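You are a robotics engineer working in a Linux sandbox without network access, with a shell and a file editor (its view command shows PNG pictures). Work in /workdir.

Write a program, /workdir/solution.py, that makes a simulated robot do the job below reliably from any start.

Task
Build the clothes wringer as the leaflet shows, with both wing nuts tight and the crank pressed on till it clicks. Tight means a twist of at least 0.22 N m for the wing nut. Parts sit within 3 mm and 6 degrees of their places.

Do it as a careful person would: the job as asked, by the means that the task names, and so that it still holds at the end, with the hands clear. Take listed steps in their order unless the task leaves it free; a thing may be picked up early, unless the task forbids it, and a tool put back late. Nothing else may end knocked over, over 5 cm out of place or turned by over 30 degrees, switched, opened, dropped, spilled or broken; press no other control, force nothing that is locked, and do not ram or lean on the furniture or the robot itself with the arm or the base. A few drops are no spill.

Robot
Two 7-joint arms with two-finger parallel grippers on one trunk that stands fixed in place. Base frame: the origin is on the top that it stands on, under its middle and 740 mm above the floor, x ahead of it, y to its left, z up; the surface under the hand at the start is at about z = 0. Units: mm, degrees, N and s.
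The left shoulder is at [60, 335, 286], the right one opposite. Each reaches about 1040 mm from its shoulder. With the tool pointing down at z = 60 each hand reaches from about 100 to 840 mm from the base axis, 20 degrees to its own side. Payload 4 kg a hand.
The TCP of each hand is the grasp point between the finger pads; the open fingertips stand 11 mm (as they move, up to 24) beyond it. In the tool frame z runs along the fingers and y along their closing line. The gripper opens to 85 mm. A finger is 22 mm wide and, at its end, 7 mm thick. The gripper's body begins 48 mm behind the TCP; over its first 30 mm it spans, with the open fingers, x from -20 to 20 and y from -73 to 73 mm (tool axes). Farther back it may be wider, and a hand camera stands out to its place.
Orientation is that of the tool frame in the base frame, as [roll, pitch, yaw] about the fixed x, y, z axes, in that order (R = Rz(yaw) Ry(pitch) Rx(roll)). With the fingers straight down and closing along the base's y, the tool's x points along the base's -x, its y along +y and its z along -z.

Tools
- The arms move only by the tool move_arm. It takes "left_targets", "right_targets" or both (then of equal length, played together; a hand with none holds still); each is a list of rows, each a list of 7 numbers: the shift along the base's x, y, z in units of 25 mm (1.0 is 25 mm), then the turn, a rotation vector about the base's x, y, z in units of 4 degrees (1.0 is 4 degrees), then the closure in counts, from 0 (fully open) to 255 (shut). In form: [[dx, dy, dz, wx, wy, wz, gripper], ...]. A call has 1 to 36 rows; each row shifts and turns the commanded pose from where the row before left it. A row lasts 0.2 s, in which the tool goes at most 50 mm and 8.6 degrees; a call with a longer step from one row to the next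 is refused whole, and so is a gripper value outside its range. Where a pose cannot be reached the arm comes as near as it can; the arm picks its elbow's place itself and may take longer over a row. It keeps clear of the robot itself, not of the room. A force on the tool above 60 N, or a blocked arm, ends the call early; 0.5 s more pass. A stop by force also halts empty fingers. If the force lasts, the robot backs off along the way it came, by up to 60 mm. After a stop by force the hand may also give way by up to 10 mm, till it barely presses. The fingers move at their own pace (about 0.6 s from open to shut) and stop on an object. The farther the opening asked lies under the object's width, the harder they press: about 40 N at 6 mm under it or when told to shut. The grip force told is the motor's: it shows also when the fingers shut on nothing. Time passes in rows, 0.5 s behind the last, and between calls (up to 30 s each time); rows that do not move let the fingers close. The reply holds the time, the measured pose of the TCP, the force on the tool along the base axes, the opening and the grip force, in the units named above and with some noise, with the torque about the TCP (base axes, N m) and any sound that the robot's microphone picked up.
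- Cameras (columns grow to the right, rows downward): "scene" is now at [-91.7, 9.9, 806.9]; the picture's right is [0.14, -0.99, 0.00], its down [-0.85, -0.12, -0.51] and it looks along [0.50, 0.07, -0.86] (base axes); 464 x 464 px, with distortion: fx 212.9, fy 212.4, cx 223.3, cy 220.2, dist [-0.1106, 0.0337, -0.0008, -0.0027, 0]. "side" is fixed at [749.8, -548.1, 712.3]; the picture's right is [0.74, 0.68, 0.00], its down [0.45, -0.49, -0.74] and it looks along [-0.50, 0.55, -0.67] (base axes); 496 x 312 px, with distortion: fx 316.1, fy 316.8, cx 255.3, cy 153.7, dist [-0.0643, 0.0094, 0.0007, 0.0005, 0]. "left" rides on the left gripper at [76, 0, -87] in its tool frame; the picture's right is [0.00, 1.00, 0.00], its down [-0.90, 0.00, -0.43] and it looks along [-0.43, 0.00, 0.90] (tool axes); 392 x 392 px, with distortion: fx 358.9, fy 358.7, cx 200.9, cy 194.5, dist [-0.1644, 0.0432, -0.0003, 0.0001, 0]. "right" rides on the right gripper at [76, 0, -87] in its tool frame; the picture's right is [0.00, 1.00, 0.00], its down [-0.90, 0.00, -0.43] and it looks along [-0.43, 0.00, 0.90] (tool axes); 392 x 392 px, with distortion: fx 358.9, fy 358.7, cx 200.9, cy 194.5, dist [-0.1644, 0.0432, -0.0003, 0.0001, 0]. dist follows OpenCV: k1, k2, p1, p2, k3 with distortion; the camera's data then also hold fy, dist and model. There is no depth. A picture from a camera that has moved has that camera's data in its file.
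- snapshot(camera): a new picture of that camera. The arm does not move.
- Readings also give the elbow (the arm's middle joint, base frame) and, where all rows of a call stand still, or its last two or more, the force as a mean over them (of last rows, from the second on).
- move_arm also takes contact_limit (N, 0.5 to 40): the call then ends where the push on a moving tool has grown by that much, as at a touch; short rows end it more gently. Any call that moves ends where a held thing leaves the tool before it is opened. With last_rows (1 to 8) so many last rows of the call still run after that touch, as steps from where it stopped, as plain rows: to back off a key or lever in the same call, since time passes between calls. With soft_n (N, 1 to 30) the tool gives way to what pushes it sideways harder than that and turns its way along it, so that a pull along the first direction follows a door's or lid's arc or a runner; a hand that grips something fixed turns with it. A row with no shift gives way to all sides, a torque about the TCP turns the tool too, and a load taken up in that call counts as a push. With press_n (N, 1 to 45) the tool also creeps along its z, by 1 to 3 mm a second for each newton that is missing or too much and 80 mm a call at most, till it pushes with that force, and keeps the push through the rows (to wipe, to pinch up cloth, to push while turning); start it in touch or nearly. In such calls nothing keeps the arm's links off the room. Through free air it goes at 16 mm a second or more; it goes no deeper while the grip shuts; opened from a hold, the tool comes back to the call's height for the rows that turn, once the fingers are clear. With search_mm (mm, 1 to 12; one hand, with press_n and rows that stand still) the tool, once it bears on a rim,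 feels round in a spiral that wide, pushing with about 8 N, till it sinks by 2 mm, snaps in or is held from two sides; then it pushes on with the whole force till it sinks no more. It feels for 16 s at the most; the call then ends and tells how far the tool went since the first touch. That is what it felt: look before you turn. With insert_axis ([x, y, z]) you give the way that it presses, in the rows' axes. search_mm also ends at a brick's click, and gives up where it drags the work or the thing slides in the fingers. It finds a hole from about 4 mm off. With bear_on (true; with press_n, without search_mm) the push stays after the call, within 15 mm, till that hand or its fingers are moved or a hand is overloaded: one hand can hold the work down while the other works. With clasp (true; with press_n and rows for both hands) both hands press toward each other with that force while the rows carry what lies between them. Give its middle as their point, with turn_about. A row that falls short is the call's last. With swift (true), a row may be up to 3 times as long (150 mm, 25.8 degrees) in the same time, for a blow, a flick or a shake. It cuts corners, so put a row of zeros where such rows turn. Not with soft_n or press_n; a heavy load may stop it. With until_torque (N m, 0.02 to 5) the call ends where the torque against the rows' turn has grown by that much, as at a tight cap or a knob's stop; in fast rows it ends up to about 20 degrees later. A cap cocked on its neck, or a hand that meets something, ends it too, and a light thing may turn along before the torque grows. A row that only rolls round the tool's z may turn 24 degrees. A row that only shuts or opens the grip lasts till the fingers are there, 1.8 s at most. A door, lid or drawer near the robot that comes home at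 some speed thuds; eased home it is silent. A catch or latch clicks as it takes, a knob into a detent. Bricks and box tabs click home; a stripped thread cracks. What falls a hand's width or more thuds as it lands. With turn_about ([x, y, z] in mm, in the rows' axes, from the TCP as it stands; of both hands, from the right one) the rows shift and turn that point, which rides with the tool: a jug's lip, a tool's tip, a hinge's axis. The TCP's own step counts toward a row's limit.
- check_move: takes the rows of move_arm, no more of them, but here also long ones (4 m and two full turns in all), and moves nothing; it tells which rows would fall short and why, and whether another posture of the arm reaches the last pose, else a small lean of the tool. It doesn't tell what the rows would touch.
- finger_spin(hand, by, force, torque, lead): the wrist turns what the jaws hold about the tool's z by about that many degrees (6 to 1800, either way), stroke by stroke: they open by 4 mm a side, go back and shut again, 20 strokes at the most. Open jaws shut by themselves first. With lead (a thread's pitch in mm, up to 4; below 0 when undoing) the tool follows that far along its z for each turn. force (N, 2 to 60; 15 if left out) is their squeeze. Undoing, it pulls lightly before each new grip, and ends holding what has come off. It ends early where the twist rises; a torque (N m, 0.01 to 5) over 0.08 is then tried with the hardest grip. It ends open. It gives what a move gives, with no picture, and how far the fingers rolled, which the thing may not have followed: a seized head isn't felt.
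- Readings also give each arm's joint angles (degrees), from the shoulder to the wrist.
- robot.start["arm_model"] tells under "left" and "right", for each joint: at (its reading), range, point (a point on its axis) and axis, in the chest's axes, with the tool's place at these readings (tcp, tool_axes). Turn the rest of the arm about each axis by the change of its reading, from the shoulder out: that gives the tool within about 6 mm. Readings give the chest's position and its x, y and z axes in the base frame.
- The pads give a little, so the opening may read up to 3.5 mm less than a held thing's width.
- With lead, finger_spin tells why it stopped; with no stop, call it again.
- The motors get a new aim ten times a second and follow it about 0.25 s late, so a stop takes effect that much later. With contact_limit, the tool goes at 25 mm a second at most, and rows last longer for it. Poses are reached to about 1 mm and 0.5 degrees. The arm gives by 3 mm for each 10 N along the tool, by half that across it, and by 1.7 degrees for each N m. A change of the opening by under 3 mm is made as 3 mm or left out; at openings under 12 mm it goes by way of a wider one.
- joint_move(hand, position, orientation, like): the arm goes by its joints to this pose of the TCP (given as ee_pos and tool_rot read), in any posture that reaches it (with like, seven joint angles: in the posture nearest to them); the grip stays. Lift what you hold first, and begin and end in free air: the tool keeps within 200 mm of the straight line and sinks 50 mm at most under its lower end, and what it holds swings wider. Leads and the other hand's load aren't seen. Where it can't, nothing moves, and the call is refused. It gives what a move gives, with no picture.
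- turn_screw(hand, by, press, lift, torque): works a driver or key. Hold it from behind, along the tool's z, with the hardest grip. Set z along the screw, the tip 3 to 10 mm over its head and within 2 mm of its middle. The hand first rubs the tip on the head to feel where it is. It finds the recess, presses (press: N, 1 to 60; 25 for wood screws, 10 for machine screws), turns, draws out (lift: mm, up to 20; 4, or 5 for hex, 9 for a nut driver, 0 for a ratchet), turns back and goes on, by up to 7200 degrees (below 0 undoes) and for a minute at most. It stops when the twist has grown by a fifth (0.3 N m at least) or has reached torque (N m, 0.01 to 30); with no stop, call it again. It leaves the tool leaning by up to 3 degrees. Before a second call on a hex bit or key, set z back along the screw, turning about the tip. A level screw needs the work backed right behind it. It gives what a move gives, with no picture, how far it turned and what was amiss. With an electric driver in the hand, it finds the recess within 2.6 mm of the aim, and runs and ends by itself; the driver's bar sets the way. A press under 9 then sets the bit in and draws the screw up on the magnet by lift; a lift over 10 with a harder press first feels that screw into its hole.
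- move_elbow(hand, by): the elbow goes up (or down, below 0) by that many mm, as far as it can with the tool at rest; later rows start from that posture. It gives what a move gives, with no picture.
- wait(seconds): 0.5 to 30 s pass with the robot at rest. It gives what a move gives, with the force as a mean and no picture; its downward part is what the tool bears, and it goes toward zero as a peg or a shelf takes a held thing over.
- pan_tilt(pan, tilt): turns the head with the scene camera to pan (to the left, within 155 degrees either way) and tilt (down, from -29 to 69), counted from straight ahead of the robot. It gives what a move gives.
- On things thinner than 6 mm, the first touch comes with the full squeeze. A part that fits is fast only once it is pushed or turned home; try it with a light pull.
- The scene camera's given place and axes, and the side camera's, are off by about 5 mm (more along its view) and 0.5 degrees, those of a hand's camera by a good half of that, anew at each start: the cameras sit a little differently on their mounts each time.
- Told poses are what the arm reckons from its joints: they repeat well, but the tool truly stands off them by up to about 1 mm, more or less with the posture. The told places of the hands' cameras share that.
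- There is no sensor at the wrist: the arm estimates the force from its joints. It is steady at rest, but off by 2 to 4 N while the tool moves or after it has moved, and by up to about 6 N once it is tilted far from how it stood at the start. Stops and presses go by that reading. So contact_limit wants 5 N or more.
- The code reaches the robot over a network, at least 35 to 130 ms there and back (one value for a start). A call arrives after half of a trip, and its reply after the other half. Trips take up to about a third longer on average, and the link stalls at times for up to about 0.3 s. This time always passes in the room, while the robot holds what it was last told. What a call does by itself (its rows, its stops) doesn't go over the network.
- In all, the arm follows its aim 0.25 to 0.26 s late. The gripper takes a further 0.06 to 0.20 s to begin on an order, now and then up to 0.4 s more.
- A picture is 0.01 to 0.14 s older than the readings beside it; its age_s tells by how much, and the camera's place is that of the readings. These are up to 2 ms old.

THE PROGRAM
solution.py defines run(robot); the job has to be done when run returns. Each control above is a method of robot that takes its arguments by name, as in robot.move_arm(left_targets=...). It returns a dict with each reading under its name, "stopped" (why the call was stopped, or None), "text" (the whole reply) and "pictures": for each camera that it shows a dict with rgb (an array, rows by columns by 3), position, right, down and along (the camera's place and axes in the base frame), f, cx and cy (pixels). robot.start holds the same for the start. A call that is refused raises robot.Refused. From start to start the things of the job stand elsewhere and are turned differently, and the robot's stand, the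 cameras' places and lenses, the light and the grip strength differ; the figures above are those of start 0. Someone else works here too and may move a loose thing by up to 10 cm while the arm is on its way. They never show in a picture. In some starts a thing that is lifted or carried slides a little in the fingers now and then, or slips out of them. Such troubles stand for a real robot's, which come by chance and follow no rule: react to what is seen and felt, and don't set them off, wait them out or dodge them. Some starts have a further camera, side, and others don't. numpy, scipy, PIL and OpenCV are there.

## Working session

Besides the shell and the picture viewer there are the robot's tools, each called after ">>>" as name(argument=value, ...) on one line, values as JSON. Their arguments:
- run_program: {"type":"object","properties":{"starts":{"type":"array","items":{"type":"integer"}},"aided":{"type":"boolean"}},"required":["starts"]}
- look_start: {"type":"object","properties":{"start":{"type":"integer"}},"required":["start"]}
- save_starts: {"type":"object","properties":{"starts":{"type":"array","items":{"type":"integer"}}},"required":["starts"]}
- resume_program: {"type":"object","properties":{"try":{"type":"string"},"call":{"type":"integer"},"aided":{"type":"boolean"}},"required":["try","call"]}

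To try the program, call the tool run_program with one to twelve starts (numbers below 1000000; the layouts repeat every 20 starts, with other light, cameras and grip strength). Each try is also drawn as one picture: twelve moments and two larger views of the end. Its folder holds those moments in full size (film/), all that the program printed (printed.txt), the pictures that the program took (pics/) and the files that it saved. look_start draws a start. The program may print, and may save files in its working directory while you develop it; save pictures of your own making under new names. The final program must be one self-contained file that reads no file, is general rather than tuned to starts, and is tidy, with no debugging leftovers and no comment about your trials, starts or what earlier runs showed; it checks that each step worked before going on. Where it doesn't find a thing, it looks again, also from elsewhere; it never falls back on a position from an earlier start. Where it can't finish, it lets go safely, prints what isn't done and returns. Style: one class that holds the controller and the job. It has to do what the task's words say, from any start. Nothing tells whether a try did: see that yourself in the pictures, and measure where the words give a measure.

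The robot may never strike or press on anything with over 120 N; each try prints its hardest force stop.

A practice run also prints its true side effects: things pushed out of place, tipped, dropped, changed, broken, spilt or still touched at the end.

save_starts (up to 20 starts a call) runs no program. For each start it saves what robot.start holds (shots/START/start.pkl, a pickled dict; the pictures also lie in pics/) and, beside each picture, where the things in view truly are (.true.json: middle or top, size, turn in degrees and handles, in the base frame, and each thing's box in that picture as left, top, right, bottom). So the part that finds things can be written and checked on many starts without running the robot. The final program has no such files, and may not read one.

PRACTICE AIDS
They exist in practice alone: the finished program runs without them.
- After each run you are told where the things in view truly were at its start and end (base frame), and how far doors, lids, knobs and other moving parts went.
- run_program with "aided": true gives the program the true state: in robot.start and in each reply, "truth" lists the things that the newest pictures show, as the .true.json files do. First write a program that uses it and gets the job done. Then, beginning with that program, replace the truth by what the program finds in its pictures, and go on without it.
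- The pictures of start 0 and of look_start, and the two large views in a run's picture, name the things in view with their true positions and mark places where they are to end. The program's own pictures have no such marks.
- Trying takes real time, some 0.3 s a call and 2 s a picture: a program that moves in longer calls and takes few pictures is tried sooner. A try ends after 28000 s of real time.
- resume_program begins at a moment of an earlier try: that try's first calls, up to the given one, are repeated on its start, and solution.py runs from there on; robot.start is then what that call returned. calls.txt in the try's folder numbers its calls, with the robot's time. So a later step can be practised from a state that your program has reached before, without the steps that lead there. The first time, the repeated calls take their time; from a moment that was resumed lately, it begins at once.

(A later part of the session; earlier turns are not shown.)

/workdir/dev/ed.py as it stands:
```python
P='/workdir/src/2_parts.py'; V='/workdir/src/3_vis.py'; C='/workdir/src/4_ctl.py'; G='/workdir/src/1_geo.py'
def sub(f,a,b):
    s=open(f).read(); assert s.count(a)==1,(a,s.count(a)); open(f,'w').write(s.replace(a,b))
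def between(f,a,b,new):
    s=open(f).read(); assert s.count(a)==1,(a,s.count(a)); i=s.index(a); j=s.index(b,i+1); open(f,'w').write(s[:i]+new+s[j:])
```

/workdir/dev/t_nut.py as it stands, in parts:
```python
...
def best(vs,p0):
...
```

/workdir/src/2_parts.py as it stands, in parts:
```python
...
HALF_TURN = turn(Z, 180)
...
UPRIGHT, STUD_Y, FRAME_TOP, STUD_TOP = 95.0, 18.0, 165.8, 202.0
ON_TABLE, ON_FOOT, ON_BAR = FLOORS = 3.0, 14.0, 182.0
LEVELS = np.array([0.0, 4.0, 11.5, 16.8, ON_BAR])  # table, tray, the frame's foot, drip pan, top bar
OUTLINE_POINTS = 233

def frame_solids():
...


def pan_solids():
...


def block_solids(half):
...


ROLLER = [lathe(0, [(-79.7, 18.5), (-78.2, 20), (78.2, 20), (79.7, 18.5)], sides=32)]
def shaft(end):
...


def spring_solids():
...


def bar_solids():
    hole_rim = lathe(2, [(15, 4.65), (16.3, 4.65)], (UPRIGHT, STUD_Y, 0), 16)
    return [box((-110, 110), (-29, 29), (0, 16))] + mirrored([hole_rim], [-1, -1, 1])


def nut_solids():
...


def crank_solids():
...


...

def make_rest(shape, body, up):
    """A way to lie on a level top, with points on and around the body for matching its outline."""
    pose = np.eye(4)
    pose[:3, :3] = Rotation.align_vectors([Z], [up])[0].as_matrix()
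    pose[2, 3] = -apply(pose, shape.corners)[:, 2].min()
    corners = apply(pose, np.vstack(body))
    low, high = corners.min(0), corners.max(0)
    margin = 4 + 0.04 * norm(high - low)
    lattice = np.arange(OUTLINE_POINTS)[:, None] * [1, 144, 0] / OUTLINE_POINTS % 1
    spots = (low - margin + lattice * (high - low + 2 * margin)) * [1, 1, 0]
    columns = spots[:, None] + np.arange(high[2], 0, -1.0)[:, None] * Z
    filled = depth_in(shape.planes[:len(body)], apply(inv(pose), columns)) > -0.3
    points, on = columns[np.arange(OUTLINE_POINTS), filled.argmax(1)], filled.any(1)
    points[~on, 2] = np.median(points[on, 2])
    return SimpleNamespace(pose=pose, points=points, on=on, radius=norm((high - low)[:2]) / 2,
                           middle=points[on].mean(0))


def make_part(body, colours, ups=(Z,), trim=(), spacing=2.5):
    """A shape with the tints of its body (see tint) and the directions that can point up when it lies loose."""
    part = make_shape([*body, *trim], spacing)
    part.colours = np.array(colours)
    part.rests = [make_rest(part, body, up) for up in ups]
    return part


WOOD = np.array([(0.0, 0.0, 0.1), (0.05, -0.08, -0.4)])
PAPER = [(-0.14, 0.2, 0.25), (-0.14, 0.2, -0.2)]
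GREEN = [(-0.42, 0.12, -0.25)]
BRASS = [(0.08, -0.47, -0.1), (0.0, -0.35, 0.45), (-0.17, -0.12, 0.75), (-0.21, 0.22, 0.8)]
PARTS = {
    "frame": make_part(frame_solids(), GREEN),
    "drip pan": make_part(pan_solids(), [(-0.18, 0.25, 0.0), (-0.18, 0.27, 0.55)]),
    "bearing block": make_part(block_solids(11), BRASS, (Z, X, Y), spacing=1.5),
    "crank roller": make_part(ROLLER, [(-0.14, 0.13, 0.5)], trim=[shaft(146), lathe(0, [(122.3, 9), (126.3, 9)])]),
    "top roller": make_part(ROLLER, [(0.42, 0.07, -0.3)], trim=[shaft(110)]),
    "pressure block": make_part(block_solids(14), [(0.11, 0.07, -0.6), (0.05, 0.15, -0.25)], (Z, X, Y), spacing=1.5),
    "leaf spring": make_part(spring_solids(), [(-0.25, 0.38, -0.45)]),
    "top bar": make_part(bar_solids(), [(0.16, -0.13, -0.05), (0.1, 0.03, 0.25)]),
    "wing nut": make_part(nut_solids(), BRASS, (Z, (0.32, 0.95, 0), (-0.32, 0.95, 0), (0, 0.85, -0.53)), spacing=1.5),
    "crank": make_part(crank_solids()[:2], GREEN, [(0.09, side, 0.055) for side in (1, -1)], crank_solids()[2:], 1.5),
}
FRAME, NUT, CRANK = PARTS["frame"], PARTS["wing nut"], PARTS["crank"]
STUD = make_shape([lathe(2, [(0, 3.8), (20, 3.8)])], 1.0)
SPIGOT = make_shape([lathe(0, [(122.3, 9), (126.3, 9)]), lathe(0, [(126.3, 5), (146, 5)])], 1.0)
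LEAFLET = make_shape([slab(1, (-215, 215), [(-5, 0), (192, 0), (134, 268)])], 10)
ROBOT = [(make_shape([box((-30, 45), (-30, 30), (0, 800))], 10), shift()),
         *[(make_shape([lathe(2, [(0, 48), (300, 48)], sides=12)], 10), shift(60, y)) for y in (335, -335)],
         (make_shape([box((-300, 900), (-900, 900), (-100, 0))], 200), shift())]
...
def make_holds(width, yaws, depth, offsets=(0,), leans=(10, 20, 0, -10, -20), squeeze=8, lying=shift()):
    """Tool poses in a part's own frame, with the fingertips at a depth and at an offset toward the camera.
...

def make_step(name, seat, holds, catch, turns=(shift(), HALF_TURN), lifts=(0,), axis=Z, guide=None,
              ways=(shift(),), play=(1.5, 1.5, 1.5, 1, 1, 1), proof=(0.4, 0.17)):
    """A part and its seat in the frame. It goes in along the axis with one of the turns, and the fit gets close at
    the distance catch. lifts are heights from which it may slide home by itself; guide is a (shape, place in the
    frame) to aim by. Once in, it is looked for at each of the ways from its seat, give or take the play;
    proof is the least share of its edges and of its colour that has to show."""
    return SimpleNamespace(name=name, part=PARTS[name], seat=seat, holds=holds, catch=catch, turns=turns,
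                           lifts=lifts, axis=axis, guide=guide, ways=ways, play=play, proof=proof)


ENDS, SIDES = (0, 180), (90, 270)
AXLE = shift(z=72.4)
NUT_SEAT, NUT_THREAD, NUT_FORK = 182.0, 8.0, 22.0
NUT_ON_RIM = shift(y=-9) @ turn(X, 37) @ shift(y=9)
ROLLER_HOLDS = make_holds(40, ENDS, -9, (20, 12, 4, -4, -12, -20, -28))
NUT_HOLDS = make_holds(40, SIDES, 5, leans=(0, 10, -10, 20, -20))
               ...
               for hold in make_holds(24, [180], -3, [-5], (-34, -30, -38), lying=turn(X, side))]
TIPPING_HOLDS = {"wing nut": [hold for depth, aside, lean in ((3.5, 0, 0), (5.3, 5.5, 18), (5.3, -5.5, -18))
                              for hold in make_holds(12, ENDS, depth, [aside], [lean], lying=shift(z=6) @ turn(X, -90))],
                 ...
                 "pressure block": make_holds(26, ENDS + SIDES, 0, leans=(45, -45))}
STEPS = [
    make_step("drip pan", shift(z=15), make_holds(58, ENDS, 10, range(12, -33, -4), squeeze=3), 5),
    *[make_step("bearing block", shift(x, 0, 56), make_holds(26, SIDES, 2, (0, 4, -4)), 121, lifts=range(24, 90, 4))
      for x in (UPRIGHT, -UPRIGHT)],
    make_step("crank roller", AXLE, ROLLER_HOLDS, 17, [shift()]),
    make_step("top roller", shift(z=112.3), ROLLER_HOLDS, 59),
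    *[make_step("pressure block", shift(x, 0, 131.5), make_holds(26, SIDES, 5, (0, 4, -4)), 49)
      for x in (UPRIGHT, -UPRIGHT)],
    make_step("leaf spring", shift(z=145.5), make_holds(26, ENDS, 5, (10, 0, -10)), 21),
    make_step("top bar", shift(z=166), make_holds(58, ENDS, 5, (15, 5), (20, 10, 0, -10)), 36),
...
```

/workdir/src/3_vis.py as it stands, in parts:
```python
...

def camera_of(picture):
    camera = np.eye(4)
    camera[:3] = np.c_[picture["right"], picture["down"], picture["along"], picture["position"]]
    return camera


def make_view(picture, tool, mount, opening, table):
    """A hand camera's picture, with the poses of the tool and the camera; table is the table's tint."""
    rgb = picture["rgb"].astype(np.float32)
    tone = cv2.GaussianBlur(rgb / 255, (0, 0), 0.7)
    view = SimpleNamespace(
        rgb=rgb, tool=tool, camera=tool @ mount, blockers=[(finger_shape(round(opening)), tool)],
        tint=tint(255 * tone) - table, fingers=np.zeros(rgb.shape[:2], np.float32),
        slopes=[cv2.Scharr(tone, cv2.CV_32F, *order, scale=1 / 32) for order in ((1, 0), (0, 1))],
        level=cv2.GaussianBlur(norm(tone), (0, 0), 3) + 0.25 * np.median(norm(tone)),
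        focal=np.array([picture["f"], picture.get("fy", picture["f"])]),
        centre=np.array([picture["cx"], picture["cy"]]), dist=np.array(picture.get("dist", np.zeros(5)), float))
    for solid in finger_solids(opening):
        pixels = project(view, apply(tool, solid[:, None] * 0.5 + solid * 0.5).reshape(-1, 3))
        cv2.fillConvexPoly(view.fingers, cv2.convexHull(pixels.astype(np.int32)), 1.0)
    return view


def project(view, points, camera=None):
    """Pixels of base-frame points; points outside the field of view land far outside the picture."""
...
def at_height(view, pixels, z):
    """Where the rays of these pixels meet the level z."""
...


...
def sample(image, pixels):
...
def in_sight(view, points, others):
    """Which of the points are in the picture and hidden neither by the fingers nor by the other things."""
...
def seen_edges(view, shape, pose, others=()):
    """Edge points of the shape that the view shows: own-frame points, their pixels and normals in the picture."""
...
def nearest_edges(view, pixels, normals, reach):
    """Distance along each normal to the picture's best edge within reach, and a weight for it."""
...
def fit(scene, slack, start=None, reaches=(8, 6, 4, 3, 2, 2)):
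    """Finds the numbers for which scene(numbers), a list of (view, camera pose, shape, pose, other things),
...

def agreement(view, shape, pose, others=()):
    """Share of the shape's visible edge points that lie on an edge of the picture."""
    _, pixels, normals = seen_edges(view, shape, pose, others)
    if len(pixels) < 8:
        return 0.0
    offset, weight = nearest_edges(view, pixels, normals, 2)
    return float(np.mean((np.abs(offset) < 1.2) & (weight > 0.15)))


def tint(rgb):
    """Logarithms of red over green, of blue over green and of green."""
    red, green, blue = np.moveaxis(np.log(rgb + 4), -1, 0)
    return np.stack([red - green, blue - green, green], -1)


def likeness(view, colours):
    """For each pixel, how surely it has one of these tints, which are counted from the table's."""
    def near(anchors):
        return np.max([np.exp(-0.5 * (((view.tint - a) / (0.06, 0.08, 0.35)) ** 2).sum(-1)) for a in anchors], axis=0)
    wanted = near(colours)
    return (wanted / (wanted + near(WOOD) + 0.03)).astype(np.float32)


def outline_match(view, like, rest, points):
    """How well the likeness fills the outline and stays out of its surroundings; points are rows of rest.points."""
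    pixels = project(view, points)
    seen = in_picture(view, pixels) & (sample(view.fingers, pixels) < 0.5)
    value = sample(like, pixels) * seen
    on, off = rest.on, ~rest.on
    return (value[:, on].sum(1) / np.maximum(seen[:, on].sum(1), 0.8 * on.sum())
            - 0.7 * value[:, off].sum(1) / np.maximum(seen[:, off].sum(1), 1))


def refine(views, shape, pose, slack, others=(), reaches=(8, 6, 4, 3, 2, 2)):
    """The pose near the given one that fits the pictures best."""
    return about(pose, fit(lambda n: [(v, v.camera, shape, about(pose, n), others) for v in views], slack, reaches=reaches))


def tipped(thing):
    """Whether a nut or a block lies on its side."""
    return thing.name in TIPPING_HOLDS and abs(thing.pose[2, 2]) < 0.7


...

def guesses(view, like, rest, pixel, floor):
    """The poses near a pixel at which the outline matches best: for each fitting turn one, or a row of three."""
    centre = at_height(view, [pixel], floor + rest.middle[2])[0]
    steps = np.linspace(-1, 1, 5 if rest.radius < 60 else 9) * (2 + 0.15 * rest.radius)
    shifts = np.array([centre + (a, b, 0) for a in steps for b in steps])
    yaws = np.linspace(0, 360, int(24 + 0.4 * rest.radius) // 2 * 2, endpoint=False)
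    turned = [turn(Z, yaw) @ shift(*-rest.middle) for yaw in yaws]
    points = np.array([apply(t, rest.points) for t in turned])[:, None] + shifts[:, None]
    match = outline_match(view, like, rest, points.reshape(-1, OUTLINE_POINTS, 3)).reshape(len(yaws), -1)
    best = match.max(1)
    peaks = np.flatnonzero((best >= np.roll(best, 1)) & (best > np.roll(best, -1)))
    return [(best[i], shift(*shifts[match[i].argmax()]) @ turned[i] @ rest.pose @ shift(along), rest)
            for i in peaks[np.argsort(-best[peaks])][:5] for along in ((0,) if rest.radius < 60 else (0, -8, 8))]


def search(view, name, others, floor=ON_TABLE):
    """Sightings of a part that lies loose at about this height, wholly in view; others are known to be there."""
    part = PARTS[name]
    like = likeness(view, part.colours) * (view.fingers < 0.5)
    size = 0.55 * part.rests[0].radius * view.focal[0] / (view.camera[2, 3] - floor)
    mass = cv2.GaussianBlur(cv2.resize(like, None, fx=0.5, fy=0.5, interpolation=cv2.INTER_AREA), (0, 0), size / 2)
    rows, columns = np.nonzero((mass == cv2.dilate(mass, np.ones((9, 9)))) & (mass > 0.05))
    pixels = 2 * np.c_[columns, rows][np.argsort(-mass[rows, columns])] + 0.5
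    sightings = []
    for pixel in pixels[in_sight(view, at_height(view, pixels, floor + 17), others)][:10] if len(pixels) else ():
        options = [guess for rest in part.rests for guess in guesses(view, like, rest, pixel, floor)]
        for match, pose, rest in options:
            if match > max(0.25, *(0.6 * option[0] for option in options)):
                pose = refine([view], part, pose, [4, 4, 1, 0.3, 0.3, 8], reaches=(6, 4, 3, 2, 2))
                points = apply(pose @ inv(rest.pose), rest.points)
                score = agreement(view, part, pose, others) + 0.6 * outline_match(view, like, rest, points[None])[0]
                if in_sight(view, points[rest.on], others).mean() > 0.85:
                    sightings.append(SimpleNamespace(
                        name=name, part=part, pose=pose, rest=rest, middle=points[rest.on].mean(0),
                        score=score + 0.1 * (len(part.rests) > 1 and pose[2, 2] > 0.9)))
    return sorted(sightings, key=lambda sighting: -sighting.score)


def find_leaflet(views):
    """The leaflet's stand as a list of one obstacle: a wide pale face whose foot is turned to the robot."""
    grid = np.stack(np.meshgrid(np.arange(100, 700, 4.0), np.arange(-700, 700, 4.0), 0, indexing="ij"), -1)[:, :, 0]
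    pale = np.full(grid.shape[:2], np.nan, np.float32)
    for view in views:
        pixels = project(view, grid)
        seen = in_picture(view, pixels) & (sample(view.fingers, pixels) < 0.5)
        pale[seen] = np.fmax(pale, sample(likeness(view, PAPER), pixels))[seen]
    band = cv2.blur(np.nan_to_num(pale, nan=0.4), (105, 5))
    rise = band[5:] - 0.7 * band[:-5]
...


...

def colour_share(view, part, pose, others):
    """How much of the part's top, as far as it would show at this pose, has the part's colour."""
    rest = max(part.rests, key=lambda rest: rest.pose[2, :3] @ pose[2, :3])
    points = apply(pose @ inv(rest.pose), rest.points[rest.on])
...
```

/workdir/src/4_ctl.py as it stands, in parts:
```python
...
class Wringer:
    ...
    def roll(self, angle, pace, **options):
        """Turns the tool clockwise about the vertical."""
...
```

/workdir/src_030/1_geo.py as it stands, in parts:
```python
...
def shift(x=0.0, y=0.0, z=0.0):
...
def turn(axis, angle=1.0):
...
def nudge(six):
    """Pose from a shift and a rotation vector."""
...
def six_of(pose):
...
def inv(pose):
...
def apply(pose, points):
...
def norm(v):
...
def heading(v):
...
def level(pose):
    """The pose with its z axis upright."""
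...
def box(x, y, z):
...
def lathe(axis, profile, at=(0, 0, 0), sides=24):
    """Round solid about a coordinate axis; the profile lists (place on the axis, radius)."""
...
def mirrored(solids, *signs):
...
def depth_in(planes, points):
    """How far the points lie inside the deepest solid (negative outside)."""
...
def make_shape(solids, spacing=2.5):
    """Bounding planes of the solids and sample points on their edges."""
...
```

```bash
cd /workdir; cat > /tmp/e1.py <<'E'
exec(open('/workdir/dev/ed.py').read())
between(P,'ON_TABLE, ON_FOOT, ON_BAR','OUTLINE_POINTS = 233','''FLOORS = (3.0, 35.0, 70.0, 110.0, 146.0, 182.0)  # heights at which loose parts are looked for
LEVELS = np.array([0.0, 4.0, 11.5, 16.8, 182.0])  # table, tray, the frame's foot, drip pan, top bar
''')
sub(P,'''    hole_rim = lathe(2, [(15, 4.65), (16.3, 4.65)], (UPRIGHT, STUD_Y, 0), 16)
    return [box((-110, 110), (-29, 29), (0, 16))] + mirrored([hole_rim], [-1, -1, 1])''',
'''    hole_rims = lathe(2, [(-0.3, 4.65), (16.3, 4.65)], (UPRIGHT, STUD_Y, 0), 16)
    return [box((-110, 110), (-29, 29), (0, 16))] + mirrored([hole_rims], [-1, -1, 1])''')
between(P,'def make_rest(','    corners = apply(pose, np.vstack(body))','''def grounded(shape, pose):
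    """The pose raised or lowered till the shape touches the level z = 0."""
    return shift(z=-apply(pose, shape.corners)[:, 2].min()) @ pose


def make_rest(shape, body, up):
    """A way to lie on a level top, with points on and around the body for matching its outline."""
    pose = grounded(shape, turn(Rotation.align_vectors([Z], [up])[0].as_rotvec(degrees=True)))
''')
between(P,'def make_part(','FRAME, NUT, CRANK =','''def make_part(body, colours, ups=(Z,), trim=(), spacing=2.5):
    """A shape with the tints of its body (see tint), points inside the body, and the directions that can point up
    when it lies loose, the usual one first."""
    part = make_shape([*body, *trim], spacing)
    part.colours = np.array(colours)
    part.rests = [make_rest(part, body, up) for up in ups]
    part.radius = part.rests[0].radius
    points = np.random.default_rng(0).uniform(np.vstack(body).min(0), np.vstack(body).max(0), (4000, 3))
    part.core = points[depth_in(part.planes[:len(body)], points) > 0.4][:200]
    return part


WOOD = np.array([(0.0, 0.0, 0.1), (0.05, -0.08, -0.4)])
PAPER = [(-0.14, 0.2, 0.25), (-0.14, 0.2, -0.2)]
GLARE = (-0.23, 0.29, 0.8)
GREEN = [(-0.42, 0.12, -0.25), (-0.27, 0.08, -0.5)]
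BRASS = [(0.08, -0.47, -0.1), (0.0, -0.35, 0.45), (-0.17, -0.12, 0.75), (-0.21, 0.22, 0.8)]
PARTS = {
    "frame": make_part(frame_solids(), GREEN),
    "drip pan": make_part(pan_solids(), [(-0.18, 0.25, 0.0), (-0.18, 0.27, 0.55), GLARE], (Z, -Z, Y)),
    "bearing block": make_part(block_solids(11), BRASS, (Z, X, Y), spacing=1.5),
    "crank roller": make_part(ROLLER, [(-0.14, 0.13, 0.5), GLARE], trim=[shaft(146), lathe(0, [(122.3, 9), (126.3, 9)])]),
    "top roller": make_part(ROLLER, [(0.42, 0.07, -0.3), (0.25, 0.1, 0.0)], trim=[shaft(110)]),
    "pressure block": make_part(block_solids(14), [(0.11, 0.07, -0.6), (0.05, 0.15, -0.25)], (Z, X, Y), spacing=1.5),
    "leaf spring": make_part(spring_solids(), [(-0.25, 0.38, -0.45), (-0.22, 0.33, 0.1)], (Z, -Z, Y)),
    "top bar": make_part(bar_solids(), [(0.16, -0.13, -0.05), (0.1, 0.03, 0.25), (-0.05, 0.16, 0.4), GLARE], (Z, -Z, Y)),
    "wing nut": make_part(nut_solids(), BRASS, (Z, (0.32, 0.95, 0), (-0.32, 0.95, 0), (0, 0.85, -0.53)), spacing=1.5),
    "crank": make_part(crank_solids()[:2], GREEN, [(0.09, side, 0.055) for side in (1, -1)], crank_solids()[2:], 1.5),
}
''')
between(P,'def make_step(','ENDS, SIDES =','''def make_pinches(width, at, across=Y, offsets=(0,), squeeze=8):
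    """Holds from all round, with the fingertips at a point and closing along a direction."""
    lying = shift(*at) @ turn(Rotation.align_vectors([across], [Y])[0].as_rotvec(degrees=True))
    return [make_holds(width, [yaw], 0, [offset], [lean], squeeze, lying)[0]
            for yaw, offset, lean in product(ENDS, offsets, range(-180, 180, 15))]


def block_pinches(half):
    return [hold for width, across in ((26, X), (26, Y), (2 * half, Z)) for hold in make_pinches(width, (0, 0, 0), across)]


def make_lies(name, rolls=(), pitches=(), upright=1):
    """Poses in which a part can be let go on a level top, each with a cost: upright, tilted so little that it
    settles upright, or, as the last choice, in another way that it can rest."""
    part = PARTS[name]
    tilts = [turn(axis, sign * angle) for axis, angles in ((X, rolls), (Y, pitches)) for angle in angles for sign in (1, -1)]
    return ([(0.0 if i < upright else 2.0, rest.pose) for i, rest in enumerate(part.rests)]
            + [(1.3 - tilt[2, 2], grounded(part, tilt)) for tilt in tilts])


def make_step(name, seat, holds, catch, turns=(shift(), HALF_TURN), lifts=(0,), axis=Z, guide=None,
              ways=(shift(),), play=(1.5, 1.5, 1.5, 1, 1, 1), proof=(0.5, 0.3)):
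    """A part and its seat in the frame. It goes in along the axis with one of the turns, and the fit gets close at
    the distance catch. lifts are heights from which it may slide home by itself; guide is a (shape, place in the
    frame) to aim by. Once in, it is looked for at each of the ways from its seat, give or take the play;
    proof is the least share of its edges and of its colour that has to show."""
    return SimpleNamespace(name=name, part=PARTS[name], seat=seat, holds=holds, catch=catch, turns=turns,
                           lifts=lifts, axis=axis, guide=guide, ways=ways, play=play, proof=proof)


''')
sub(P,'NUT_ON_RIM = shift(y=-9) @ turn(X, 37) @ shift(y=9)\n','')
between(P,'TIPPING_HOLDS = {','STEPS = [','''ROLLED_HOLDS = [hold for roll, depth in product(range(-45, 46, 15), (-9, -3))
                for hold in make_holds(40, ENDS, depth, (0, 20, -20, 40, -40), (0, 20, -20), lying=turn(X, roll))]
FACE_HOLDS = [hold for depth, aside, lean in ((3.5, 0, 0), (5.3, 5.5, 18), (5.3, -5.5, -18)) for up in (90, -90)
              for hold in make_holds(12, ENDS, depth, [aside], [lean], lying=shift(z=6) @ turn(X, up))]
HANDLING = {  # for a part that lies awkwardly: the holds to take it by, and the ways to put it down
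    "drip pan": (make_pinches(58, (0, 0, 11), Y, (0, 30, -30, 58, -58), 3)
                 + [hold for y in (16, -16) for hold in make_pinches(22, (0, y, 11), Z, (0, 40, -40), 3)],
                 make_lies("drip pan", (25, 45, 60), (25, 45, 60))),
    "bearing block": (block_pinches(11), make_lies("bearing block", [20], [20]) + [(0.0, shift(z=11) @ turn(X, 180))]),
    "crank roller": (ROLLED_HOLDS, make_lies("crank roller", (15, 30, 45))),
    "top roller": (ROLLED_HOLDS, make_lies("top roller", (15, 30, 45))),
    "pressure block": (block_pinches(14), make_lies("pressure block", [20], [20]) + [(0.0, shift(z=14) @ turn(X, 180))]),
    "leaf spring": (make_pinches(26, (0, 0, 12.5), Y, (55, -55)) + make_pinches(26, (0, 0, 5), Y, (0, 30, -30))
                    + make_pinches(4, (0, 0, 15.3), Z), make_lies("leaf spring", (20, 40), (25, 45, 60))),
    "top bar": (make_pinches(58, (0, 0, 8), Y, (0, 40, -40, 90, -90))
                + [hold for y in (12, -12) for hold in make_pinches(16, (0, y, 8), Z, (0, 40, -40))],
                make_lies("top bar", (25, 45, 60), (25, 45, 60))),
    "wing nut": (FACE_HOLDS + make_pinches(18, (0, 0, 5)) + make_pinches(40, (0, 0, 12), X), make_lies("wing nut", [37])),
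    "crank": ([hold for roll in range(-60, 61, 30) for hold in make_pinches(24, (12, 0, 0), turn(X, roll)[:3, 2])]
              + make_pinches(8, (20.4, 0, -28), X) + make_pinches(22, (45, 0, -47.3), Z), make_lies("crank", upright=2)),
}
''')
sub(P,'''make_step("drip pan", shift(z=15), make_holds(58, ENDS, 10, range(12, -33, -4), squeeze=3), 5),''',
 '''make_step("drip pan", shift(z=15), make_holds(58, ENDS, 10, range(12, -33, -4), squeeze=3), 5, play=LENGTHWISE),''')
sub(P,'''17, [shift()]),''','''17, [shift()], play=LENGTHWISE),''')
sub(P,'''ROLLER_HOLDS, 59),''','''ROLLER_HOLDS, 59, play=LENGTHWISE),''')
sub(P,'''(10, 0, -10)), 21),''','''(10, 0, -10)), 21, play=LENGTHWISE),''')
sub(P,'''AXLE = shift(z=72.4)\n''','''AXLE = shift(z=72.4)\nLENGTHWISE = (5, 1.5, 1.5, 1, 1, 1)\n''')

# ---- vision
between(V,'def agreement(','def tint(','''def edge_hits(view, shape, pose, others):
    """For each of the shape's visible edge points, whether it lies on an edge of the picture."""
    _, pixels, normals = seen_edges(view, shape, pose, others)
    offset, weight = nearest_edges(view, pixels, normals, 2) if len(pixels) else (np.zeros(0),) * 2
    return (np.abs(offset) < 1.2) & (weight > 0.15)


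def agreement(view, shape, pose, others=()):
    """Share of the shape's visible edges that the picture shows."""
    hits = edge_hits(view, shape, pose, others)
    return hits.sum() / max(len(hits), 16)


''')
sub(V,'''        tint=tint(255 * tone) - table, fingers''','''        tint=tint(255 * tone) - table, likenesses={}, fingers''')
between(V,'def likeness(','def outline_match(','''def likeness(view, colours):
    """For each pixel, how surely it has one of these tints, which are counted from the table's."""
    def near(anchors):
        return np.max([np.exp(-0.5 * (((view.tint - a) / (0.06, 0.08, 0.35)) ** 2).sum(-1)) for a in anchors], axis=0)

    if id(colours) not in view.likenesses:
        wanted = near(colours)
        view.likenesses[id(colours)] = (wanted / (wanted + near(WOOD) + 0.03) * (view.fingers < 0.5)).astype(np.float32)
    return view.likenesses[id(colours)]


def evidence(views, part, pose, others):
    """The shares of the part's visible edges and of its colour that the pictures show at this pose."""
    core = apply(pose, part.core)
    hits = np.concatenate([edge_hits(view, part, pose, others) for view in views])
    tints = np.concatenate([sample(likeness(view, part.colours), project(view, core[None]))[0, in_sight(view, core, others)]
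                            for view in views])
    return np.array([hits.sum() / max(len(hits), 30), tints.sum() / max(len(tints), 20)])


''')
between(V,'def tipped(','def guesses(','''def best_pose(views, part, starts, slack, others):
    """The pose near any of the starts that the pictures bear out best. Given several pictures, the best poses are
    also shaken out of any false fit."""
    def polished(start):
        pose = start @ nudge(fit(lambda n: [(v, v.camera, part, start @ nudge(n), others) for v in views], slack))
        return evidence(views, part, pose, others) @ MERIT, pose

    rng, ranking = np.random.default_rng(0), [polished(start) for start in starts]
    for _ in range(3 if len(views) > 1 else 0):
        ranking = sorted(ranking, key=lambda entry: -entry[0])[:4]
        ranking += [polished(pose @ nudge(rng.normal(0, slack))) for _, pose in ranking for _ in range(4)]
    return max(ranking, key=lambda entry: entry[0])[1]


def make_thing(name, pose, odd=False):
    """A loose part; odd means that it leans on something or can roll."""
    part = PARTS[name]
    return SimpleNamespace(name=name, part=part, pose=pose, odd=odd, middle=apply(pose, part.core.mean(0)),
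                           rest=max(part.rests, key=lambda rest: rest.pose[2, :3] @ pose[2, :3]))


def tilt_slack(thing):
    return 120 / thing.part.radius if thing.odd or thing.part is CRANK else 0.2


def settled(thing):
    """The thing's pose without any tilt that the way it rests does not allow."""
    if thing.odd:
        return thing.pose
    yaw = heading((thing.pose @ inv(thing.rest.pose))[:3, 0])
    return shift(*thing.pose[:3, 3]) @ turn(Z, yaw) @ shift(*-thing.rest.pose[:3, 3]) @ thing.rest.pose


def relocate(views, thing, others, moves=((0, 0, 0),), sink=1.0):
    """Renews a loose thing's pose, trying it at each of the moves; gives how well the last picture agrees.
    A small thing's height shows poorly, so it is drawn toward the nearest floor."""
    tilt = tilt_slack(thing)
    poses = [refine(views, thing.part, shift(*move) @ settled(thing), [3, 3, sink, tilt, tilt, 4], others) for move in moves]
    thing.pose = max(poses, key=lambda pose: sum(agreement(view, thing.part, pose, others) for view in views))
    if len(views) > 1 and thing.part.radius < 30:
        errors = LEVELS - apply(thing.pose, thing.part.corners)[:, 2].min()
        weights, sight = np.exp(-errors ** 2 / 2), (views[-1].camera - thing.pose)[:3, 3]
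        thing.pose = shift(*sight / sight[2] * 0.8 * (errors @ weights) / (weights.sum() + 0.02)) @ thing.pose
    return agreement(views[-1], thing.part, thing.pose, others)


''')
between(V,'def search(','def find_leaflet(','''def search(view, name, others, floor, near=None):
    """Sightings of a part that lies loose at about this height, anywhere or near a point; the others are known."""
    part = PARTS[name]
    like = likeness(view, part.colours)
    size = 0.55 * part.radius * view.focal[0] / max(view.camera[2, 3] - floor, 100)
    mass = cv2.GaussianBlur(cv2.resize(like, None, fx=0.5, fy=0.5, interpolation=cv2.INTER_AREA), (0, 0), size / 2)
    rows, columns = np.nonzero((mass == cv2.dilate(mass, np.ones((9, 9)))) & (mass > 0.05))
    pixels = 2 * np.c_[columns, rows][np.argsort(-mass[rows, columns])] + 0.5
    if len(pixels):
        points = at_height(view, pixels, floor + 17)
        close = near is None or norm((points - near)[:, :2]) < 35 + 0.4 * part.radius
        pixels = pixels[in_sight(view, points, others) & close]
    sightings = []
    for pixel in pixels[:10]:
        options = [guess for rest in part.rests for guess in guesses(view, like, rest, pixel, floor)]
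        for match, pose, rest in options:
            if match > max(0.2, *(0.6 * option[0] for option in options)):
                thing = make_thing(name, refine([view], part, pose, [4, 4, 1, 0.3, 0.3, 8], reaches=(6, 4, 3, 2, 2)))
                points = apply(thing.pose @ inv(rest.pose), rest.points)
                match = agreement(view, part, thing.pose, others) + 0.6 * outline_match(view, like, rest, points[None])[0]
                shown = in_sight(view, points[rest.on], others).mean()
                thing.score = match * min(shown + 0.15, 1) + 0.1 * (len(part.rests) > 1 and rest is part.rests[0])
                sightings.append(thing)
    return sorted(sightings, key=lambda sighting: -sighting.score)


def triangulated(views, eye, thing):
    """A sighting moved along the line from the eye, and a long one pitched, till its outline fits all the views."""
    sight = (eye - thing.middle) / norm(eye - thing.middle)
    pitches = (0, 6, -6, 14, -14, 24, -24, 36, -36) if thing.part.radius > 60 else (0,)
    poses = [shift(*thing.middle + distance * sight) @ turn(level(thing.pose)[:3, 1], pitch) @ shift(*-thing.middle) @ thing.pose
             for pitch in pitches for distance in range(-24, 25, 3)]
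    points = np.array([apply(pose @ inv(thing.rest.pose), thing.rest.points) for pose in poses])
    return poses[np.argmax(sum(outline_match(view, likeness(view, thing.part.colours), thing.rest, points) for view in views))]


def righted(name, pose):
    """Of the poses at which the part looks the same, the most upright."""
    twins = range(0, 360, 1) if "roller" in name else (0, 180) if "block" in name else (0,)
    return max((pose @ turn(X, roll) for roll in twins), key=lambda twin: twin[2, 2])


def locate(views, name, others, floors, near):
    """The loose part near a point, however it lies, from pictures taken from several sides; None if it is not there."""
    part, starts = PARTS[name], []
    for view, floor in product(views, floors):
        for thing in search(view, name, others, floor, near)[:8]:
            starts += [thing.pose, triangulated(views, view.camera[:3, 3], thing)]
    starts = sorted(starts, key=lambda pose: -evidence(views, part, pose, others) @ MERIT)[:30]
    if not starts:
        return None
    tilt = 3 + 200 / part.radius
    pose = best_pose(views, part, starts, [2 + part.radius / 40, 2, 2, tilt, tilt / 1.5, tilt / 1.5], others)
    thing = make_thing(name, righted(name, pose))
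    thing.shown = evidence(views, part, pose, others)  #DEV
    lean = norm(six_of(inv(settled(thing)) @ thing.pose)[3:])
    thing.odd = lean > 0.5 + 80 / part.radius or part is NUT and thing.rest is not part.rests[0]
    return thing if evidence(views, part, pose, others) @ MERIT > 0.8 else None


''')
s=open(V).read(); i=s.index('\n\ndef colour_share'); open(V,'w').write(s[:i])
sub(V,'''def camera_of(''','''MERIT = np.array([1.0, 0.6])  # the weights of edges and of colour


def camera_of(''')
E
python3 /tmp/e1.py; time python3 -c "
exec(open('/workdir/dev/lib.py').read())
print({k:(len(a),len(b)) for k,(a,b) in HANDLING.items()}); print({k:(round(p.radius),len(p.core)) for k,p in PARTS.items()})
for n in ('drip pan','top bar','leaf spring'): print(PARTS[n].rests[1].pose, len(PARTS[n].point))"
```

```text
{'drip pan': (528, 15), 'bearing block': (144, 8), 'crank roller': (420, 7), 'top roller': (420, 7), 'pressure block': (144, 8), 'leaf spring': (288, 13), 'top bar': (528, 15), 'wing nut': (108, 6), 'crank': (336, 2)}
{'frame': (134, 200), 'drip pan': (80, 200), 'bearing block': (18, 200), 'crank roller': (82, 200), 'top roller': (82, 200), 'pressure block': (18, 200), 'leaf spring': (107, 200), 'top bar': (114, 200), 'wing nut': (22, 200), 'crank': (37, 200)}
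[[-1.  0. -0.  0.]
 [ 0.  1.  0.  0.]
 [ 0.  0. -1. 22.]
 [ 0.  0.  0.  1.]] 630
[[-1.   0.  -0.   0. ]
 [ 0.   1.   0.   0. ]
 [ 0.   0.  -1.  16.3]
 [ 0.   0.   0.   1. ]] 532
[[-1.   0.  -0.   0. ]
 [ 0.   1.   0.   0. ]
 [ 0.   0.  -1.  17.1]
 [ 0.   0.   0.   1. ]] 420
real	0m1.074s
user	0m1.377s
sys	0m0.138s
```

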